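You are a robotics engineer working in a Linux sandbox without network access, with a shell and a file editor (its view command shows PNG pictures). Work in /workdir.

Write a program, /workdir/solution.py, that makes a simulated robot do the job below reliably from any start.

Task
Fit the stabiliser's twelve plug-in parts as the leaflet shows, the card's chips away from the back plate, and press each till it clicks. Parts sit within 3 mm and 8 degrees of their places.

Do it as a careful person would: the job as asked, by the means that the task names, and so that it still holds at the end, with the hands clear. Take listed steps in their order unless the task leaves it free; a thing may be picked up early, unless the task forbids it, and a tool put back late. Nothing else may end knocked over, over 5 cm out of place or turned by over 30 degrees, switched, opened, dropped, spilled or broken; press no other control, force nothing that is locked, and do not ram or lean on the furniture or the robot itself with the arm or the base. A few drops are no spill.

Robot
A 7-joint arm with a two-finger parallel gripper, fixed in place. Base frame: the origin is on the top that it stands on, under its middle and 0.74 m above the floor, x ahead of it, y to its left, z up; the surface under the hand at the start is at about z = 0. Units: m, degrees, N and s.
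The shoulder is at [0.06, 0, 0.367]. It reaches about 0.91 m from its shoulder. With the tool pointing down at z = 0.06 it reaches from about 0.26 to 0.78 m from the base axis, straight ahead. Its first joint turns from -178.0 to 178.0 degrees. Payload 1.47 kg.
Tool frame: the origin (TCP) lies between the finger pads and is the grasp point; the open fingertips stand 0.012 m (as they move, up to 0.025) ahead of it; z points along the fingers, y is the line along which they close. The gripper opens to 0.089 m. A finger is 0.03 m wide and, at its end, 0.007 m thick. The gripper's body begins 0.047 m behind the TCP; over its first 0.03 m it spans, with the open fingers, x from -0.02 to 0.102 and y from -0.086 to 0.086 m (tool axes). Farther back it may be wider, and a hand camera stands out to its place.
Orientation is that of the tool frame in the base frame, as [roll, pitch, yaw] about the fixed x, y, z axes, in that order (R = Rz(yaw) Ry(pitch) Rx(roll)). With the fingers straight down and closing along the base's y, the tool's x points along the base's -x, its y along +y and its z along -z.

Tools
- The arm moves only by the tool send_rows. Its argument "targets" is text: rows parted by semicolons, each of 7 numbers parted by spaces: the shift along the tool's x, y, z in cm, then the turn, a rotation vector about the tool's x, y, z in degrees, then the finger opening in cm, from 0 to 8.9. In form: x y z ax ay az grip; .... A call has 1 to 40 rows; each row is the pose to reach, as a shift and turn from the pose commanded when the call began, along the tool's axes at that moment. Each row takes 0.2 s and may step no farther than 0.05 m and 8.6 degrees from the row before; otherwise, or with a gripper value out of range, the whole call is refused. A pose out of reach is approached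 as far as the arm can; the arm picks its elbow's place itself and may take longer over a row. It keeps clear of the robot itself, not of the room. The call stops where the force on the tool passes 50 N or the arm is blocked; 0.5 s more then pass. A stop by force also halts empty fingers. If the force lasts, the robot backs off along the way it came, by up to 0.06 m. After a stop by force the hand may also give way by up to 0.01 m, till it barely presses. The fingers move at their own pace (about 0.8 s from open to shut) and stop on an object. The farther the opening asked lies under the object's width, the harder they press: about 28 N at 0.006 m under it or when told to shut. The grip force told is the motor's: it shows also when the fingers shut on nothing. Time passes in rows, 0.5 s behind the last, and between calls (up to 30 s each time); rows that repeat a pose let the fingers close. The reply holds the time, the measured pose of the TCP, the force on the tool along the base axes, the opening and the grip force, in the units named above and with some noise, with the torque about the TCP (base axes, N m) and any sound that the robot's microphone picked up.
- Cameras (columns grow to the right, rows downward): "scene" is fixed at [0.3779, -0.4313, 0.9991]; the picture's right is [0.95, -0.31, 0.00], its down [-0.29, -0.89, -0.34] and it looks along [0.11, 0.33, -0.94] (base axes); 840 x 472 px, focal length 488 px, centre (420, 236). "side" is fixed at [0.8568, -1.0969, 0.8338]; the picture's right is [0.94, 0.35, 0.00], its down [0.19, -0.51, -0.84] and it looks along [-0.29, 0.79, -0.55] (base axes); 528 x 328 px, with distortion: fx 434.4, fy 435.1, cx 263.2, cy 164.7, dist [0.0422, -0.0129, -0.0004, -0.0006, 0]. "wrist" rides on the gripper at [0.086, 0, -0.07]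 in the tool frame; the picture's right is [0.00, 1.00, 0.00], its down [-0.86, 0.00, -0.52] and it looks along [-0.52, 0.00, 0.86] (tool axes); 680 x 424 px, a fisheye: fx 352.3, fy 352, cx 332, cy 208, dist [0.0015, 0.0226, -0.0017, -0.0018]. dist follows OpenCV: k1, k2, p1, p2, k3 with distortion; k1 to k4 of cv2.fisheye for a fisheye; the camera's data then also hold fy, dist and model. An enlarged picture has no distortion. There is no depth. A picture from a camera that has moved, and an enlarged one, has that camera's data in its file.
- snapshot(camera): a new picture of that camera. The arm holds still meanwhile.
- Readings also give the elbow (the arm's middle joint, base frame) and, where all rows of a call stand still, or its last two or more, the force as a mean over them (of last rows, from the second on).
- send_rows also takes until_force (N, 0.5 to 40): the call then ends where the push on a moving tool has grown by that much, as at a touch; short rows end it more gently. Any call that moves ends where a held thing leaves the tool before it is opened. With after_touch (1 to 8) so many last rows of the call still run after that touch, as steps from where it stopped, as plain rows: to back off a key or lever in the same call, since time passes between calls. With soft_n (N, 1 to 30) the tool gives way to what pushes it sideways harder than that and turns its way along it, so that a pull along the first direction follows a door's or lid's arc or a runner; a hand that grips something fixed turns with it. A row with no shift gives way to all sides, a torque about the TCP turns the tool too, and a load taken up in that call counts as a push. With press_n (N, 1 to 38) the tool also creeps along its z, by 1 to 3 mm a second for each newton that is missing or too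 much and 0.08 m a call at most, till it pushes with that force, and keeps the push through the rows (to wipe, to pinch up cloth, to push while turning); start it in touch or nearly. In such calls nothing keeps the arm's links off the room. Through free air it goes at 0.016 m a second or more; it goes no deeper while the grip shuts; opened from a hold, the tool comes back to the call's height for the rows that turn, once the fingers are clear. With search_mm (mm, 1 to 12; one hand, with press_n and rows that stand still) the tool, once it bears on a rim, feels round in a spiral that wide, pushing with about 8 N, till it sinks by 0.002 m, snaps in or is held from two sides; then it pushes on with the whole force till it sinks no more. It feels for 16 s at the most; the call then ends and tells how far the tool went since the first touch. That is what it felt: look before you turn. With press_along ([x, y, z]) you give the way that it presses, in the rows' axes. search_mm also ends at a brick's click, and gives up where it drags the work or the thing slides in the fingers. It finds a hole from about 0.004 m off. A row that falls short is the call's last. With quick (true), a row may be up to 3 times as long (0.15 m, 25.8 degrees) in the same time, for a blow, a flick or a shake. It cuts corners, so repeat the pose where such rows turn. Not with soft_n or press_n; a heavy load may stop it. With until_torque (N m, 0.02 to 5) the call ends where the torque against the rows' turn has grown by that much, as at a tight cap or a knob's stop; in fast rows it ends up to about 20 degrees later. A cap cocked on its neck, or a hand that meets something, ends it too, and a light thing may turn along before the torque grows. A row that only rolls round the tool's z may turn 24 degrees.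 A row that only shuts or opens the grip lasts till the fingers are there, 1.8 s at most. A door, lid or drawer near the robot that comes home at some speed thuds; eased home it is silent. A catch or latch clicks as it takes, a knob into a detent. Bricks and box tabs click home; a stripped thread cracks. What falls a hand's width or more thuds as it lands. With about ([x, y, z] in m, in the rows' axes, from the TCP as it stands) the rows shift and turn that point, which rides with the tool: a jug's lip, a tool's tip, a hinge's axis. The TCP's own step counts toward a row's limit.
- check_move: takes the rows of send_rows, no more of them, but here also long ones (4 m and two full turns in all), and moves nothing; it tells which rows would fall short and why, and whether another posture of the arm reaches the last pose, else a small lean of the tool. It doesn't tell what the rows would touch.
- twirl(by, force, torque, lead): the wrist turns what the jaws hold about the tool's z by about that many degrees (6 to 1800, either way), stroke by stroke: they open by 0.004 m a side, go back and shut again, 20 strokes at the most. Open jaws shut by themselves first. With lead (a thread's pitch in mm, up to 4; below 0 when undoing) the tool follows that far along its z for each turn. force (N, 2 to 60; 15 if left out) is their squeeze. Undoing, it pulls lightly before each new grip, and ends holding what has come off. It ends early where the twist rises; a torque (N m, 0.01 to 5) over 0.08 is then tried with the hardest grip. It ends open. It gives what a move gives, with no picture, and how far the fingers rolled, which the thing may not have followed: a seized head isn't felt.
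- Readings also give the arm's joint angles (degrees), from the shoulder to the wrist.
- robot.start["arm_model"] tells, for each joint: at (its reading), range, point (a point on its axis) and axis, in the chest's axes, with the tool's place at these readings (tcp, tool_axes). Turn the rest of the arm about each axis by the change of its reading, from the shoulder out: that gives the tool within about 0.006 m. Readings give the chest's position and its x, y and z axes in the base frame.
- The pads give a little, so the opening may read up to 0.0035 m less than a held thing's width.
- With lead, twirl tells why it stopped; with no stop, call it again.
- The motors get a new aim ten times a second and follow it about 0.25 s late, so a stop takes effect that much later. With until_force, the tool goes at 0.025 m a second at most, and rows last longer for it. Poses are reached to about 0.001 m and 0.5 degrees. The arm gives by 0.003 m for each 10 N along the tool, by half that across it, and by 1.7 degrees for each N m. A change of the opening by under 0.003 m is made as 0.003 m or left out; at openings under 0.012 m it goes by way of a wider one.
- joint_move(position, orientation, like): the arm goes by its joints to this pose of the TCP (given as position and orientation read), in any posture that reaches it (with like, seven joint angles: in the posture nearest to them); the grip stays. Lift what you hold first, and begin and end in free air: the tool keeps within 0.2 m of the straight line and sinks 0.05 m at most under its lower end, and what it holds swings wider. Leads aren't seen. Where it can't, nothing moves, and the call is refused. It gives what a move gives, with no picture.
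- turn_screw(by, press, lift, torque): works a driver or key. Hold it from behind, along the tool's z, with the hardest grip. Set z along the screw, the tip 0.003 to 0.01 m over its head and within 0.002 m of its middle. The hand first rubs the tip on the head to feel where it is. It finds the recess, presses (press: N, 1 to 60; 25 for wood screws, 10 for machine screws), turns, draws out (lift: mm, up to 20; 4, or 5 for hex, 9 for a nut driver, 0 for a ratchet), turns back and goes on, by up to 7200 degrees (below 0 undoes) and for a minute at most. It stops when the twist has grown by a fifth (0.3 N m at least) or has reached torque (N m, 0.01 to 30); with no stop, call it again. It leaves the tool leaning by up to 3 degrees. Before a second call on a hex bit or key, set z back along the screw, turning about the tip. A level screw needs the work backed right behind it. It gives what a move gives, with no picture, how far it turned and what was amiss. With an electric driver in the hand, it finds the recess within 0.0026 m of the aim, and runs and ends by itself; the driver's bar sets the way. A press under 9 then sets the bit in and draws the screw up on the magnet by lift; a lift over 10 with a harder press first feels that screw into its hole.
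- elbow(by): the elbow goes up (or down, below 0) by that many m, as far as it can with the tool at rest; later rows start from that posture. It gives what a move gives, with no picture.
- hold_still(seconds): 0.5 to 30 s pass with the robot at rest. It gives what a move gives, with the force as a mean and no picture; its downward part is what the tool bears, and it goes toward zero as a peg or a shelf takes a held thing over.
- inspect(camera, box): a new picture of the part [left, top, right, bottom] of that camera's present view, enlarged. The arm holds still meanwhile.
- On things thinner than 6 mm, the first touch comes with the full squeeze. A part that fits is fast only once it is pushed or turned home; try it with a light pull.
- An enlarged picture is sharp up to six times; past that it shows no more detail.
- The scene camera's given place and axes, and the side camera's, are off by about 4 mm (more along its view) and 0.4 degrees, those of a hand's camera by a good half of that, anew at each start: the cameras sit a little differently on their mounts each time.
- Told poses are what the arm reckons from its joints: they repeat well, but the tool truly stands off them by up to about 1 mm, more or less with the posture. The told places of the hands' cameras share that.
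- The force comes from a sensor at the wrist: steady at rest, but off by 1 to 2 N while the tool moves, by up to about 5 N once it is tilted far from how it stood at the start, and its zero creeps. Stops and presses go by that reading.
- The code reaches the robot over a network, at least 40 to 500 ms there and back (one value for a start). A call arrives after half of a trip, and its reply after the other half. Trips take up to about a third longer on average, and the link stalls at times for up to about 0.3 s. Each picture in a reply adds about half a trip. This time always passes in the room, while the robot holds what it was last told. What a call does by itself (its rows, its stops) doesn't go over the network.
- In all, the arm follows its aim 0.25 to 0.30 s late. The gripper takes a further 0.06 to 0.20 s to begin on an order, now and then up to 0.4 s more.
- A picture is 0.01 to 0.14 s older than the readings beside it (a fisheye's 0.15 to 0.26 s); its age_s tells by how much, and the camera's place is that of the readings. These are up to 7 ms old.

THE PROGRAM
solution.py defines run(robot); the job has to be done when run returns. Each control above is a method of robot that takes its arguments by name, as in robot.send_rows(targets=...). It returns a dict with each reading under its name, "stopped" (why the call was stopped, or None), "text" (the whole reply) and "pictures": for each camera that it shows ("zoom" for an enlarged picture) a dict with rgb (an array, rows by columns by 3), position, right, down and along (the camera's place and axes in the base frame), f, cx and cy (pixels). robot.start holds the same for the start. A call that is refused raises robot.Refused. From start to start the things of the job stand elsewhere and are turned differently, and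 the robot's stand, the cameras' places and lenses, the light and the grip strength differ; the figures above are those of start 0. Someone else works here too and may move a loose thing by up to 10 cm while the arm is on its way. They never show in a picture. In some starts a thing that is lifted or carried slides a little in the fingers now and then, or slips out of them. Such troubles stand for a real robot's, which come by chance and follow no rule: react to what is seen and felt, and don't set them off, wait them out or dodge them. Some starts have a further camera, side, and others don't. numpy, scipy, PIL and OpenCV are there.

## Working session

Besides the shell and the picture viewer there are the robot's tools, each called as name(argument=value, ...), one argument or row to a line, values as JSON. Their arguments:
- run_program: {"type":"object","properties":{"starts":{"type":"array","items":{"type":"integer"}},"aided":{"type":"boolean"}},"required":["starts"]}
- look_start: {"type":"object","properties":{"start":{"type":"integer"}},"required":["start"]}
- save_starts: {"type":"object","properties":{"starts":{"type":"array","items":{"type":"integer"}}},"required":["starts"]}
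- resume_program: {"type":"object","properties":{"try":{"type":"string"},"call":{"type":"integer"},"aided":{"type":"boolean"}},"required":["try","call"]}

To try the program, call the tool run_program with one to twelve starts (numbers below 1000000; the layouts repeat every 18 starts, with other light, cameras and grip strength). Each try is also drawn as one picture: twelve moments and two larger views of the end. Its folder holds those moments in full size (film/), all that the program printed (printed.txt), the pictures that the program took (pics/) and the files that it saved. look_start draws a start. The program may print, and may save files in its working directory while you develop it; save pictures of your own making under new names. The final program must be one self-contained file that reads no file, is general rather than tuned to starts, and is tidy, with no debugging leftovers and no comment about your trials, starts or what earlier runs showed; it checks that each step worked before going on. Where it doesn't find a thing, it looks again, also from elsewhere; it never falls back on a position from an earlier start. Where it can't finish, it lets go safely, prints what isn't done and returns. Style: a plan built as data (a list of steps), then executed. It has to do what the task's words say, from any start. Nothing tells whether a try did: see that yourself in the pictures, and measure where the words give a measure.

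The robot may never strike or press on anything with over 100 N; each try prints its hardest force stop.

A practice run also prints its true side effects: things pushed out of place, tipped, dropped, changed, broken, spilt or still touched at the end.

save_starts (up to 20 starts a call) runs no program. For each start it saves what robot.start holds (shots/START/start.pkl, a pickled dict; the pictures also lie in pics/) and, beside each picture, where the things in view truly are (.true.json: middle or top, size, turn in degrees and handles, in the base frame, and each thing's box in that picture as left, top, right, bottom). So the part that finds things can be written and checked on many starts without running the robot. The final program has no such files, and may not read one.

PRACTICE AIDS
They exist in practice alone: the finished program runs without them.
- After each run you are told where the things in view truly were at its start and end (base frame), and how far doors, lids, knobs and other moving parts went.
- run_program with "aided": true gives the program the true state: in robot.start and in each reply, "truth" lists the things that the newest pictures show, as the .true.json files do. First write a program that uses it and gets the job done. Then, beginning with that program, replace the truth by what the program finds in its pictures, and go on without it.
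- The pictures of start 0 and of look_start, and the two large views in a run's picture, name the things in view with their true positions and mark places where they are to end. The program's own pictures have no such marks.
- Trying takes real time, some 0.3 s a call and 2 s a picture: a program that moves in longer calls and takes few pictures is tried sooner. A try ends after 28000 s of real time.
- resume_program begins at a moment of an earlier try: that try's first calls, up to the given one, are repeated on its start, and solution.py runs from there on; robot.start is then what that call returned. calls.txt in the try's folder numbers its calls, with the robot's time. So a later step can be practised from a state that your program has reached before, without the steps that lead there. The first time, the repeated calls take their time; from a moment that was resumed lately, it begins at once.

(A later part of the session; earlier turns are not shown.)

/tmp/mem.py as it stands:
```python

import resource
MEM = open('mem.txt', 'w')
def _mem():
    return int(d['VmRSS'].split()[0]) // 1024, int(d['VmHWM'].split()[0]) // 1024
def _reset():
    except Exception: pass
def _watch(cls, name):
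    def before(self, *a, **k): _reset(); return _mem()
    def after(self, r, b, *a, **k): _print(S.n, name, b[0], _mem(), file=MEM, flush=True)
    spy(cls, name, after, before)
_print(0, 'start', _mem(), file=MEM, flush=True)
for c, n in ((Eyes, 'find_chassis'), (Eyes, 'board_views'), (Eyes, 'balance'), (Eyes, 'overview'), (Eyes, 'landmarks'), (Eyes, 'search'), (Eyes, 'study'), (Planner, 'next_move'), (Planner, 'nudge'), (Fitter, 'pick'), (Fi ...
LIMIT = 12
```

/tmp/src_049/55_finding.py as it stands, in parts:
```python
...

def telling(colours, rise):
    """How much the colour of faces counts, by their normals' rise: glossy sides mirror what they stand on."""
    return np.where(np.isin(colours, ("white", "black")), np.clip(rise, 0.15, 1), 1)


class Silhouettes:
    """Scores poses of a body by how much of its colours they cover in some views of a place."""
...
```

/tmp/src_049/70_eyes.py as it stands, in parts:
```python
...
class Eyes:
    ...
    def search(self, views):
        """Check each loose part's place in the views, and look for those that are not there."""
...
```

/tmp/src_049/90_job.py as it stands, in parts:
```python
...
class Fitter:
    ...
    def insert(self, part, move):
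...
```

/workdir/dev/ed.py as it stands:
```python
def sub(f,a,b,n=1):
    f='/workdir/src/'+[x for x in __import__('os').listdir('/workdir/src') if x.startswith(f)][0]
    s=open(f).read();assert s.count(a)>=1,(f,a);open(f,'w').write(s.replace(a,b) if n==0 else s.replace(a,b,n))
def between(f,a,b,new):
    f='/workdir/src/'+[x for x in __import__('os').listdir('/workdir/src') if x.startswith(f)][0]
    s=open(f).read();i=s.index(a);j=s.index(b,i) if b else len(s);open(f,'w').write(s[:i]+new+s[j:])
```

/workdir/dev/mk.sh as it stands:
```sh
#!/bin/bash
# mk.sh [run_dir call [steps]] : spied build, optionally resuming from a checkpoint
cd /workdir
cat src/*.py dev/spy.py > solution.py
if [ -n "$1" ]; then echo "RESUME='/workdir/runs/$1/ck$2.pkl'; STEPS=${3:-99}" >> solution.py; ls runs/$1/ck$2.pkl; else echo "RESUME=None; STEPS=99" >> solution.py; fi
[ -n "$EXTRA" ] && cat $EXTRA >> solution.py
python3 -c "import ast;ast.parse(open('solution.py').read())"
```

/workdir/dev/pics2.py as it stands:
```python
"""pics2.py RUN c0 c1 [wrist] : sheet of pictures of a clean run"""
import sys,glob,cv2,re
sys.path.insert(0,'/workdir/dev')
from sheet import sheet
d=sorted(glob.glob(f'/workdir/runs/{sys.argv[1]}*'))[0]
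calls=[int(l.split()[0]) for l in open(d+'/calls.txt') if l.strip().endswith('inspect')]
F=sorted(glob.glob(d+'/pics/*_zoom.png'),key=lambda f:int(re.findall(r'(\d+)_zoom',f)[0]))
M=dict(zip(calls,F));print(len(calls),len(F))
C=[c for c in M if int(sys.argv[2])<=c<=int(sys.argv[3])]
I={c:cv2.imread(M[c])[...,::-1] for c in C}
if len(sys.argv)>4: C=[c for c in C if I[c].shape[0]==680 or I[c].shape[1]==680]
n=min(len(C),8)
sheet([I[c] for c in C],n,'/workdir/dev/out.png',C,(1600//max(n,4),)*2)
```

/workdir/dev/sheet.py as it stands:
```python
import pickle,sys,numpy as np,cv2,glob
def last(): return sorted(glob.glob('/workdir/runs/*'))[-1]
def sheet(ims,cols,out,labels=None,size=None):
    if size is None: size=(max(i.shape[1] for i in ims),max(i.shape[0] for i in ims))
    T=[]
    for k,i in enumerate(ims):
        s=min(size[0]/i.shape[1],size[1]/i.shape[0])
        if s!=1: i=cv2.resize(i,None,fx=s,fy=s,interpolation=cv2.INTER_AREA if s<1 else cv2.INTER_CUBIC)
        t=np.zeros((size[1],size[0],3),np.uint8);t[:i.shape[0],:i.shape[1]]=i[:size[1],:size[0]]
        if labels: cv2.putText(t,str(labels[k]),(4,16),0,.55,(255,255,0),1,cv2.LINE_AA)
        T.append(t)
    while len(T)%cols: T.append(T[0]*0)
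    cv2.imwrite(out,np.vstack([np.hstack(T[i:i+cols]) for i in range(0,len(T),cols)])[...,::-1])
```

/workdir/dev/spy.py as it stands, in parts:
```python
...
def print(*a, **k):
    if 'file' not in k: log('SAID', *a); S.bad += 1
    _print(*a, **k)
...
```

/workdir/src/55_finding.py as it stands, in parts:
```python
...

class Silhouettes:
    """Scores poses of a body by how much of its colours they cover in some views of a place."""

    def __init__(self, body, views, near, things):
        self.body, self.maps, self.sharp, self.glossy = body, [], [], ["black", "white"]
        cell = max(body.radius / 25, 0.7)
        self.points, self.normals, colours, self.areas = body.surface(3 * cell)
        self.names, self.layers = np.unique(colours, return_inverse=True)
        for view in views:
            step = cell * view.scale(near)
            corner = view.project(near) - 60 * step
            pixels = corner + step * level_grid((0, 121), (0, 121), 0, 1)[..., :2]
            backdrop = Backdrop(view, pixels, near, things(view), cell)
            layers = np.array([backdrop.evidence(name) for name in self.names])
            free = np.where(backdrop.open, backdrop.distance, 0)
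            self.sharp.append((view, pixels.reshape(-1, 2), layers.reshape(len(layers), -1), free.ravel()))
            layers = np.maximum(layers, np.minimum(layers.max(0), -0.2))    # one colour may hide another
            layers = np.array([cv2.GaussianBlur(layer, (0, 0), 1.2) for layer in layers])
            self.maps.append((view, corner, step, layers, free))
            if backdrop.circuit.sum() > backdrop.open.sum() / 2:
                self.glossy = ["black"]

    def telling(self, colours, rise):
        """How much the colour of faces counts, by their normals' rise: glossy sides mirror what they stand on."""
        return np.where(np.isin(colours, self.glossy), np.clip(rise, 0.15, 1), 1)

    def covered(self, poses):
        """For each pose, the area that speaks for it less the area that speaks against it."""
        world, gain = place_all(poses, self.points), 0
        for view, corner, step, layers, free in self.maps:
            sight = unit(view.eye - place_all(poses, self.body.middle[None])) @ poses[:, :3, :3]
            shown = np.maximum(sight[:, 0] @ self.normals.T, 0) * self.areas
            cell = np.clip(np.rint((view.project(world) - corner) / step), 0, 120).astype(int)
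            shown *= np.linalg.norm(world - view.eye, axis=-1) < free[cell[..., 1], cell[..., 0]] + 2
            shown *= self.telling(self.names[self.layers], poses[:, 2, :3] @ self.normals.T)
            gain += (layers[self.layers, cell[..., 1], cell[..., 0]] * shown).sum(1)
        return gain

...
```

View /workdir/dev/out.png

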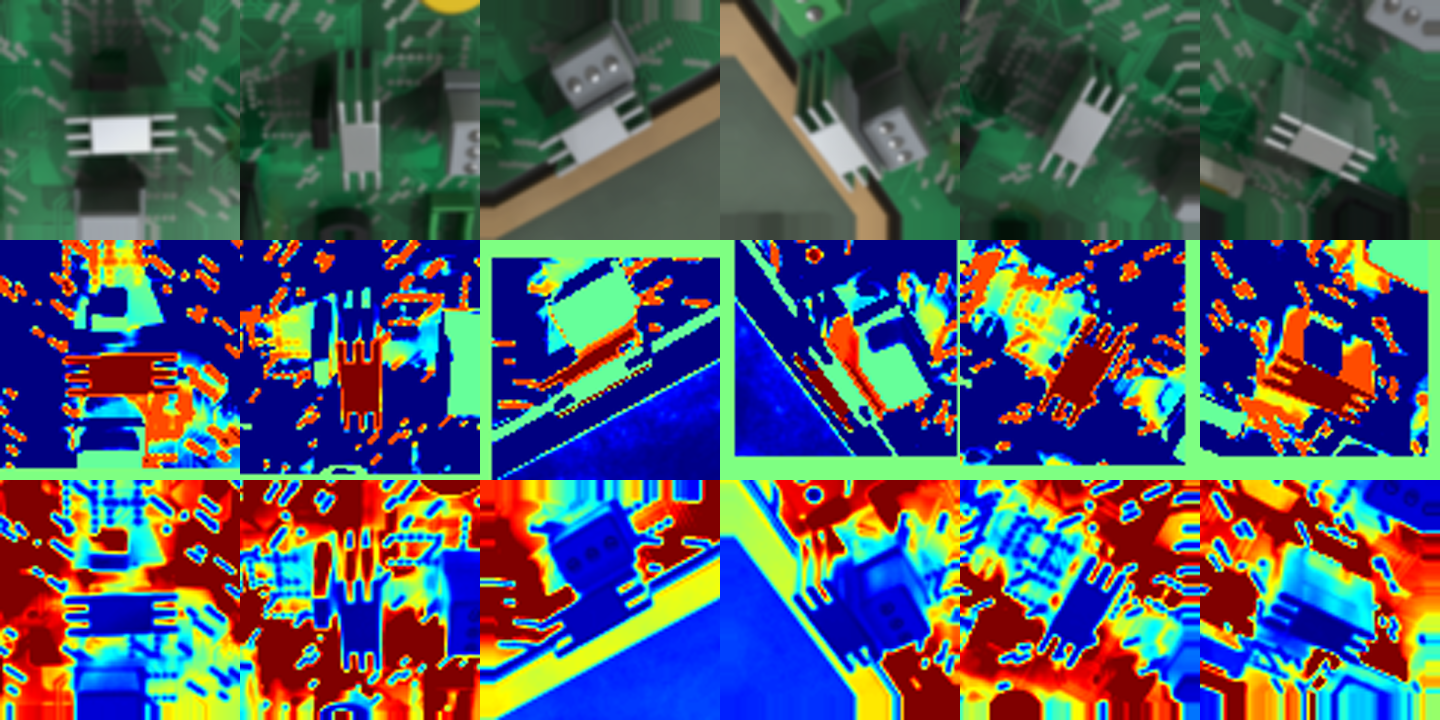

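```bash
cd /workdir; python3 - <<'E'
import sys
sys.path.insert(0,'/workdir/dev')
from ed import *
sub('55',''', self.glossy = body, [], [], ["black", "white"]
''',''' = body, [], []
''')
between('55','''            if backdrop.circuit.sum()''','    def covered(','\n')
sub('55','self.telling(','telling(',0)
sub('55','class Silhouettes:','''def telling(colours, rise):
    """How much the colour of faces counts, by their normals' rise: glossy sides mirror what they stand on."""
    return np.where(np.isin(colours, ("white", "black")), np.clip(2 * rise, 0.15, 1), 1)


class Silhouettes:''')
E
diff /tmp/src_049/55_finding.py src/55_finding.py; cd dev; (timeout 1500 python3 -u r3.py > r3_new.txt 2>&1 &); timeout 500 python3 -u s4.py; sleep 100; cat > r3c.py <<'E'
import re
for a,b in list(zip(open('r3_old.txt'),open('r3_new.txt')))[1:]:
    if 'ERR' in a: print(a.strip()); continue
    f=lambda l:re.search(r'(\d\.\d\d)/(-?\d\.\d\d)/(-?\d\.\d\d) (\[[^\]]*\]) (\[[^\]]*\]) d (\[[^\]]*\])',l).groups()
    A,B=f(a),f(b)
    if abs(float(A[1])-float(B[1]))>.04: print(a[:a.index(A[0]+'/')],'/'.join(A[:3]),A[3],A[5],'->','/'.join(B[:3]),B[3],B[5],b[b.index('truth'):].strip())
E
wc -l r3_new.txt; python3 r3c.py
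```

```text
15a16
>         self.circuit = self.open & (self.known == "green") & (view.tool is not None)    # seen from close by
27c28,32
<         return np.minimum(2 * like - 1, most) * self.open
---
>         speaks = np.minimum(2 * like - 1, most) * self.open
>         if colour == "white":       # bare metal is paler than the circuit board that it mirrors
>             pale = np.minimum((0.3 - np.linalg.norm(tint(self.rgb), axis=-1)) / 0.1, (light - 35) / 40)
>             speaks[self.circuit] = np.maximum(speaks, np.minimum(pale, 0.6))[self.circuit]
>         return speaks
51c56
<     return np.where(np.isin(colours, ("white", "black")), np.clip(rise, 0.15, 1), 1)
---
>     return np.where(np.isin(colours, ("white", "black")), np.clip(2 * rise, 0.15, 1), 1)
119,123c124,132
< def attitudes(part, tumbled):
<     """The ways a part may lie: flat on a side or, if tumbled, anyhow."""
<     if tumbled:
<         return distinct(part, map(pose, Rotation.random(500, random_state=0).as_matrix()), 24)
<     return distinct(part, [turn(Z, yaw) @ rest for rest in RESTS for yaw in range(0, 360, 30)], 10)
---
> def attitudes(part, kind):
>     """The ways a part may lie: "flat" on a side, "leaning" on an edge or "tumbled" anyhow."""
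>     if kind == "flat":
>         return distinct(part, [turn(Z, yaw) @ rest for rest in RESTS for yaw in range(0, 360, 30)], 10)
>     if kind == "leaning":
>         squares = list(map(pose, Rotation.create_group("O").as_matrix()))
>         return distinct(part, [turn(Z, yaw) @ turn(X, lean) @ square
>                                for yaw in range(0, 360, 20) for lean in (22, 45) for square in squares], 10)
>     return distinct(part, map(pose, Rotation.random(500, random_state=0).as_matrix()), 24)
186,187c195,196
<     def roughly(tumbled, lower=laid):
<         poses = attitudes(part, tumbled).copy()
---
>     def roughly(kind, lower=laid):
>         poses = attitudes(part, kind).copy()
206c215
<     found += [settled(T, LYING) for T in best(roughly(False), 30, 6)]
---
>     found += [settled(T, LYING) for T in best(roughly("flat"), 30, 6)]
208c217
<         found += [settled(T, ANYHOW, 0.08) for T in best(roughly(False, perched), 30, 4)]
---
>         found += [settled(T, ANYHOW, 0.08) for T in best(roughly("flat", perched), 30, 4)]
214c223
<         poses = np.vstack([best(roughly(True), 15, 20), [choice.pose]])
---
>         poses = np.vstack([best(roughly("tumbled"), 15, 20), [choice.pose]])
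216a226,227
>     if stereo and choice.outline < 0.6:
>         choice = likeliest([choice] + [settled(T, ANYHOW, 0.08) for T in best(roughly("leaning"), 15, 12)])
707 0.41/0.87/0.31 [0.3] [ 37.4 -54.8  46.2] [ 0. 10.  0.] 1.6s
711 0.60/1.27/0.40 [0.4 0.4] [ 38.1 -54.3  37.1] [-0. -6.  8.] 23.9s
714 0.57/1.22/0.35 [0.4 0.4 0.3] [ 38.1 -54.5  37. ] [-0. -6.  8.] 30.5s
717 0.52/1.15/0.39 [0.4 0.4 0.5] [ 37.4 -54.3  35.8] [-0. -6.  8.] 31.5s
806 0.43/0.88/0.32 [0.3] [ 37.2 -55.   46.2] [ 1. 10.  0.] 1.8s
810 0.61/1.14/0.38 [0.4 0.4] [ 37.8 -54.2  37.7] [-0. -7.  7.] 10.7s
813 0.52/1.13/0.31 [0.4 0.4 0.3] [ 37.6 -54.5  36.9] [ 0. -7.  7.] 38.6s
816 0.56/1.17/0.36 [0.4 0.4 0.5] [ 37.2 -54.7  35.9] [-0. -6.  8.] 34.2s
849 0.52/0.91/0.36 [0.4] [ 37.7 -54.7  44.6] [-1. 10. -1.] 2.1s
852 0.61/1.13/0.42 [0.4 0.4] [ 38.2 -54.4  37.4] [-1. -7.  7.] 17.9s
890 0.41/0.79/0.43 [0.4] [ 41.7 -42.6  41.4] [-0. 10.  1.] 1.8s
893 0.66/1.20/0.68 [0.7 0.9] [ 41.8 -43.4  36.2] [-0. -6.  8.] 18.1s
896 0.64/1.24/0.56 [0.7 0.9 0.6] [ 41.8 -43.4  35.9] [-0. -6.  8.] 12.5s
54 r3_new.txt
037_start2 [269, 272] rear fuse True  0.61/1.05/0.48 [3 9 2] [ 0.1 -0.1 -0. ] -> 0.67/1.10/0.41 [ 3 10  1] [ 0.1 -0.2 -0. ] truth [-0.  -0.6  0.5] 1s
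039_start1 [347, 350] rear fuse True  0.62/1.08/0.91 [ 0  2 10] [ 0.   0.2 -0.6] -> 0.74/1.18/0.87 [0 7 7] [ 0.1  0.3 -0.4] truth [ 0.9 -0.2 -0.1] 1s
039_start10 [828, 831] heat sink False  0.53/0.92/-0.37 [ 4 -2  9] [15.1 -6.9 28.1] -> 0.51/0.97/-0.49 [ 1  0 10] [ 7.4 -6.5 20.7] truth [ 5.6 -5.1 22.8] 17s
039_start10 [932, 935] heat sink False  0.54/0.94/-0.69 [-10   0  -1] [10.  -4.8 23.6] -> 0.42/0.60/0.05 [ 0 10  0] [16.2 -5.3 -8.6] truth [ 5.6 -5.1 22.8] 22s
039_start10 [966, 969] heat sink False  0.40/0.86/-0.00 [-10   0   2] [ 12.9 -13.2  24.1] -> 0.52/0.96/0.32 [-10   0   1] [ 11.6 -12.1  30.8] truth [ 8.8 -3.3 22.6] 21s
039_start13 [281, 284] front fuse True  0.40/0.78/0.25 [ 0 10  0] [-3.5 -5.9 -6.9] -> 0.67/1.06/0.47 [-8  1 -6] [2.3 1.  3.3] truth [3.5 0.4 3.2] 1s
039_start13 [746, 750] heat sink True  0.48/0.85/0.04 [-10   2  -1] [-0.1 -4.8 -1.3] -> 0.57/1.19/0.31 [ 0  0 10] [-0.1  0.   0.3] truth [ 0.4 -1.6  0.8] 23s
039_start6 [283, 286] rear fuse True  0.58/1.01/0.60 [-4  1 -9] [ 0. -0.  0.] -> 0.73/1.09/0.59 [ 4 -9 -4] [ 0.2 -0.1  0.6] truth [-0.6  0.6 -0. ] 1s
039_start9 [412, 415] rear fuse True  0.69/1.13/0.78 [  0 -10  -2] [ 0.  -0.2 -0.7] -> 0.71/1.18/0.73 [ 0  1 10] [ 0.1 -0.4 -0.6] truth [ 0.9  1.  -0.1] 0s
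040_start0 [445, 448] front fuse True  0.61/1.01/0.56 [-2  1 10] [ 0.  -0.1 -0.6] -> 0.63/0.91/0.60 [-6  6 -5] [-0.1  1.4  2.4] truth [-0.6  0.7  0. ] 1s
040_start10 [491, 494] rear fuse False  0.44/1.07/-0.41 [ 0  0 10] [17.1  0.6 -3.4] -> 0.57/1.03/0.11 [-6  8  3] [-6.3  2.3 -2.1] truth [-13.5   2.2  -8. ] 6s
040_start10 [590, 593] front fuse True  0.49/0.84/0.35 [ 8  5 -2] [-3.  -0.3 -1.5] -> 0.69/1.16/0.25 [-6  8 -1] [-0.  -0.2 -0.1] truth [ 0.  -0.5 -1.2] 3s
040_start5 [770, 774] heat sink True  0.58/0.89/0.19 [  0  -2 -10] [-0.9 -2.7  0.3] -> 0.45/0.83/0.10 [9 4 0] [ 4.4 -0.7  1.3] truth [-2.3  1.   1. ] 13s
040_start8 [366, 369] front fuse True  0.72/1.13/0.85 [ -1 -10  -2] [ 0.  -0.2  0.2] -> 0.77/1.21/0.80 [-1 -1 10] [ 0.  -0.1  0.2] truth [0.2 0.1 0.4] 1s
046_start110 [666, 669] heat sink True  0.66/1.29/0.43 [ 0  0 10] [ 0.  -0.  -0.3] -> 0.65/1.24/0.51 [ 0 -1 10] [ 0.2 -1.3  0.3] truth [ 0.2  0.8 -0.2] 5s
047_start219 [259, 262] rear fuse True  0.70/1.16/0.84 [ 0 -2 10] [-0.  -0.1  0.6] -> 0.60/1.11/0.76 [ 0  0 10] [ 0. -0.  0.] truth  2s
```

```bash
cd /workdir/dev; (timeout 560 python3 -u r2.py 0 2 '047*' '049*' > /tmp/r2a.txt 2>&1 &); timeout 560 python3 -u r2.py 1 2 '047*' '049*' > /tmp/r2b.txt 2>&1; sleep 15; cat /tmp/r2a.txt /tmp/r2b.txt
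```

```text
047_start215 [115, 119] blue relay 0.78/0.83/0.70 [9 3 2] [-9 -3  2] err [ 0.1 -0.2  0.1] was 0.81/0.92/0.70
047_start215 [312, 315] black relay 0.69/0.86/0.64 [ 0  0 10] [ 0  0 10] err [-0.2 -0.1 -0.1] was 0.74/0.91/0.52
n 140 doubtful 2 time 1.2651168159076145
047_start216 [372, 375] green link block 0.76/0.87/0.77 [ 0 10  0] [ 0 10  0] err [-0.5  0.  -0.2] was 0.74/0.88/0.69
n 133 doubtful 1 time 1.326072807598831
```

```bash
cd /workdir; python3 dev/pics2.py 048_start225 100 290 w; cp dev/out.png dev/out2.png;  python3 dev/pics2.py 048_start225 470 720 w
```

```text
196 196
196 196
```

View /workdir/dev/out2.png

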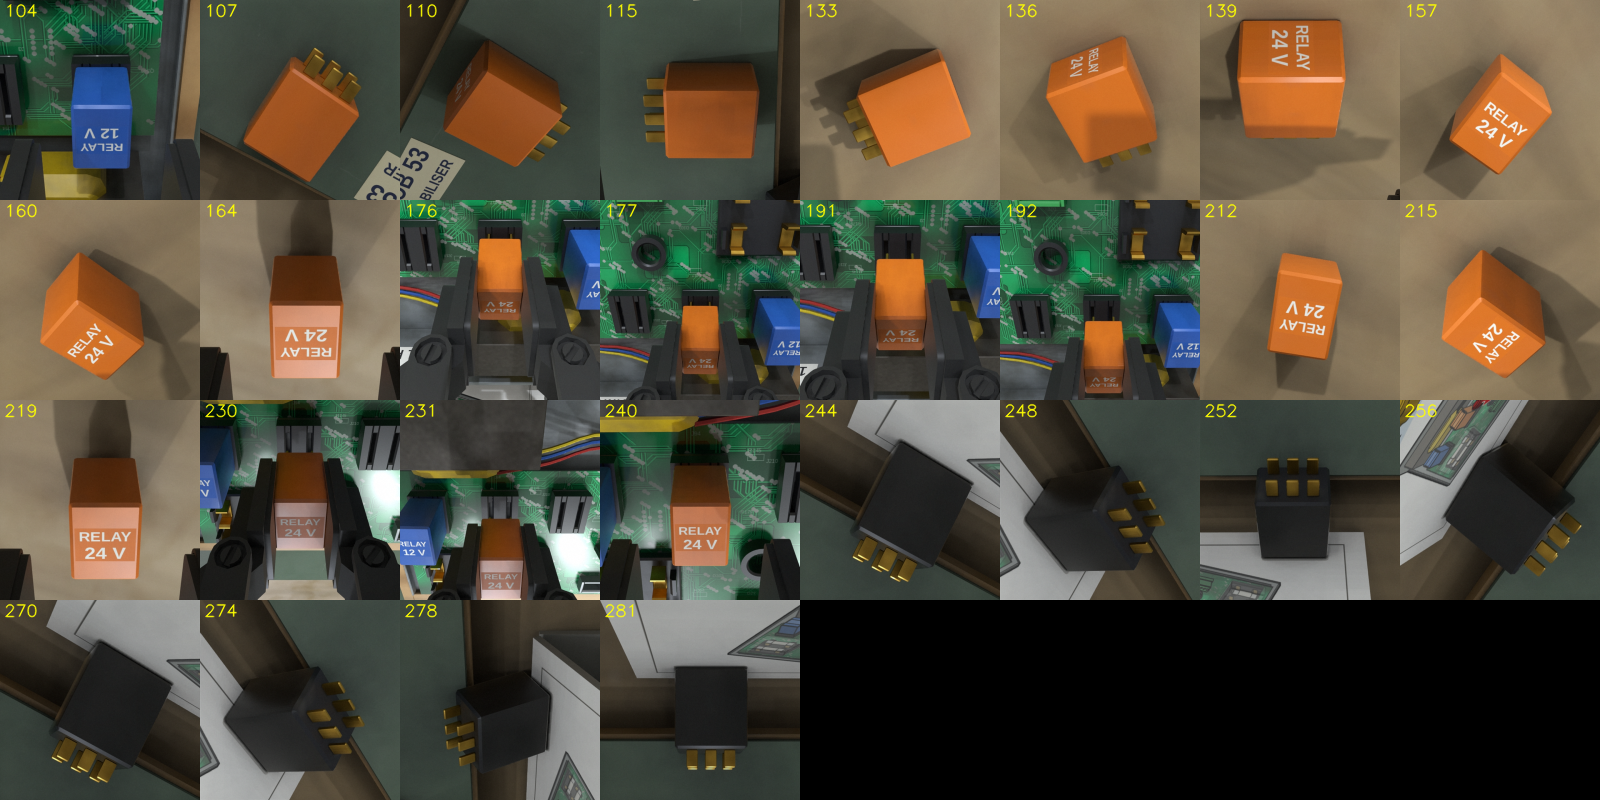

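View /workdir/dev/out.png

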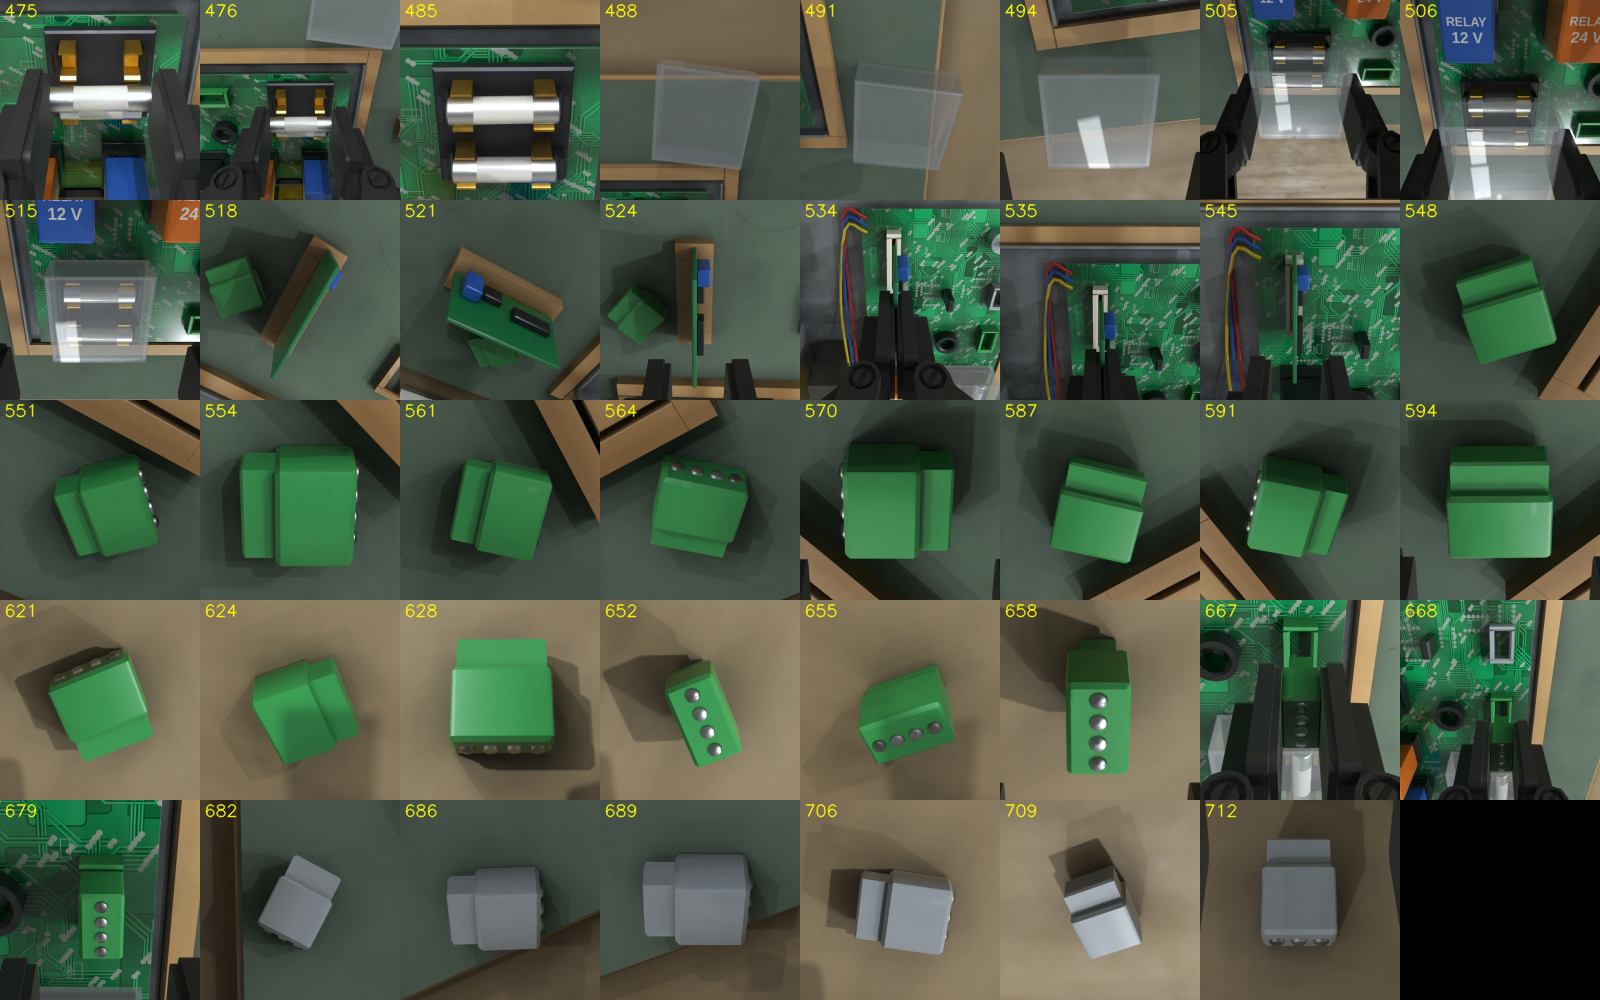

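```bash
cd /workdir; EXTRA=/tmp/mem.py dev/mk.sh; awk 'length>120' src/*.py | wc -l; df -h /workdir | tail -1
```

```text
0
/dev/vda        252G   11G   71G  14% /
```

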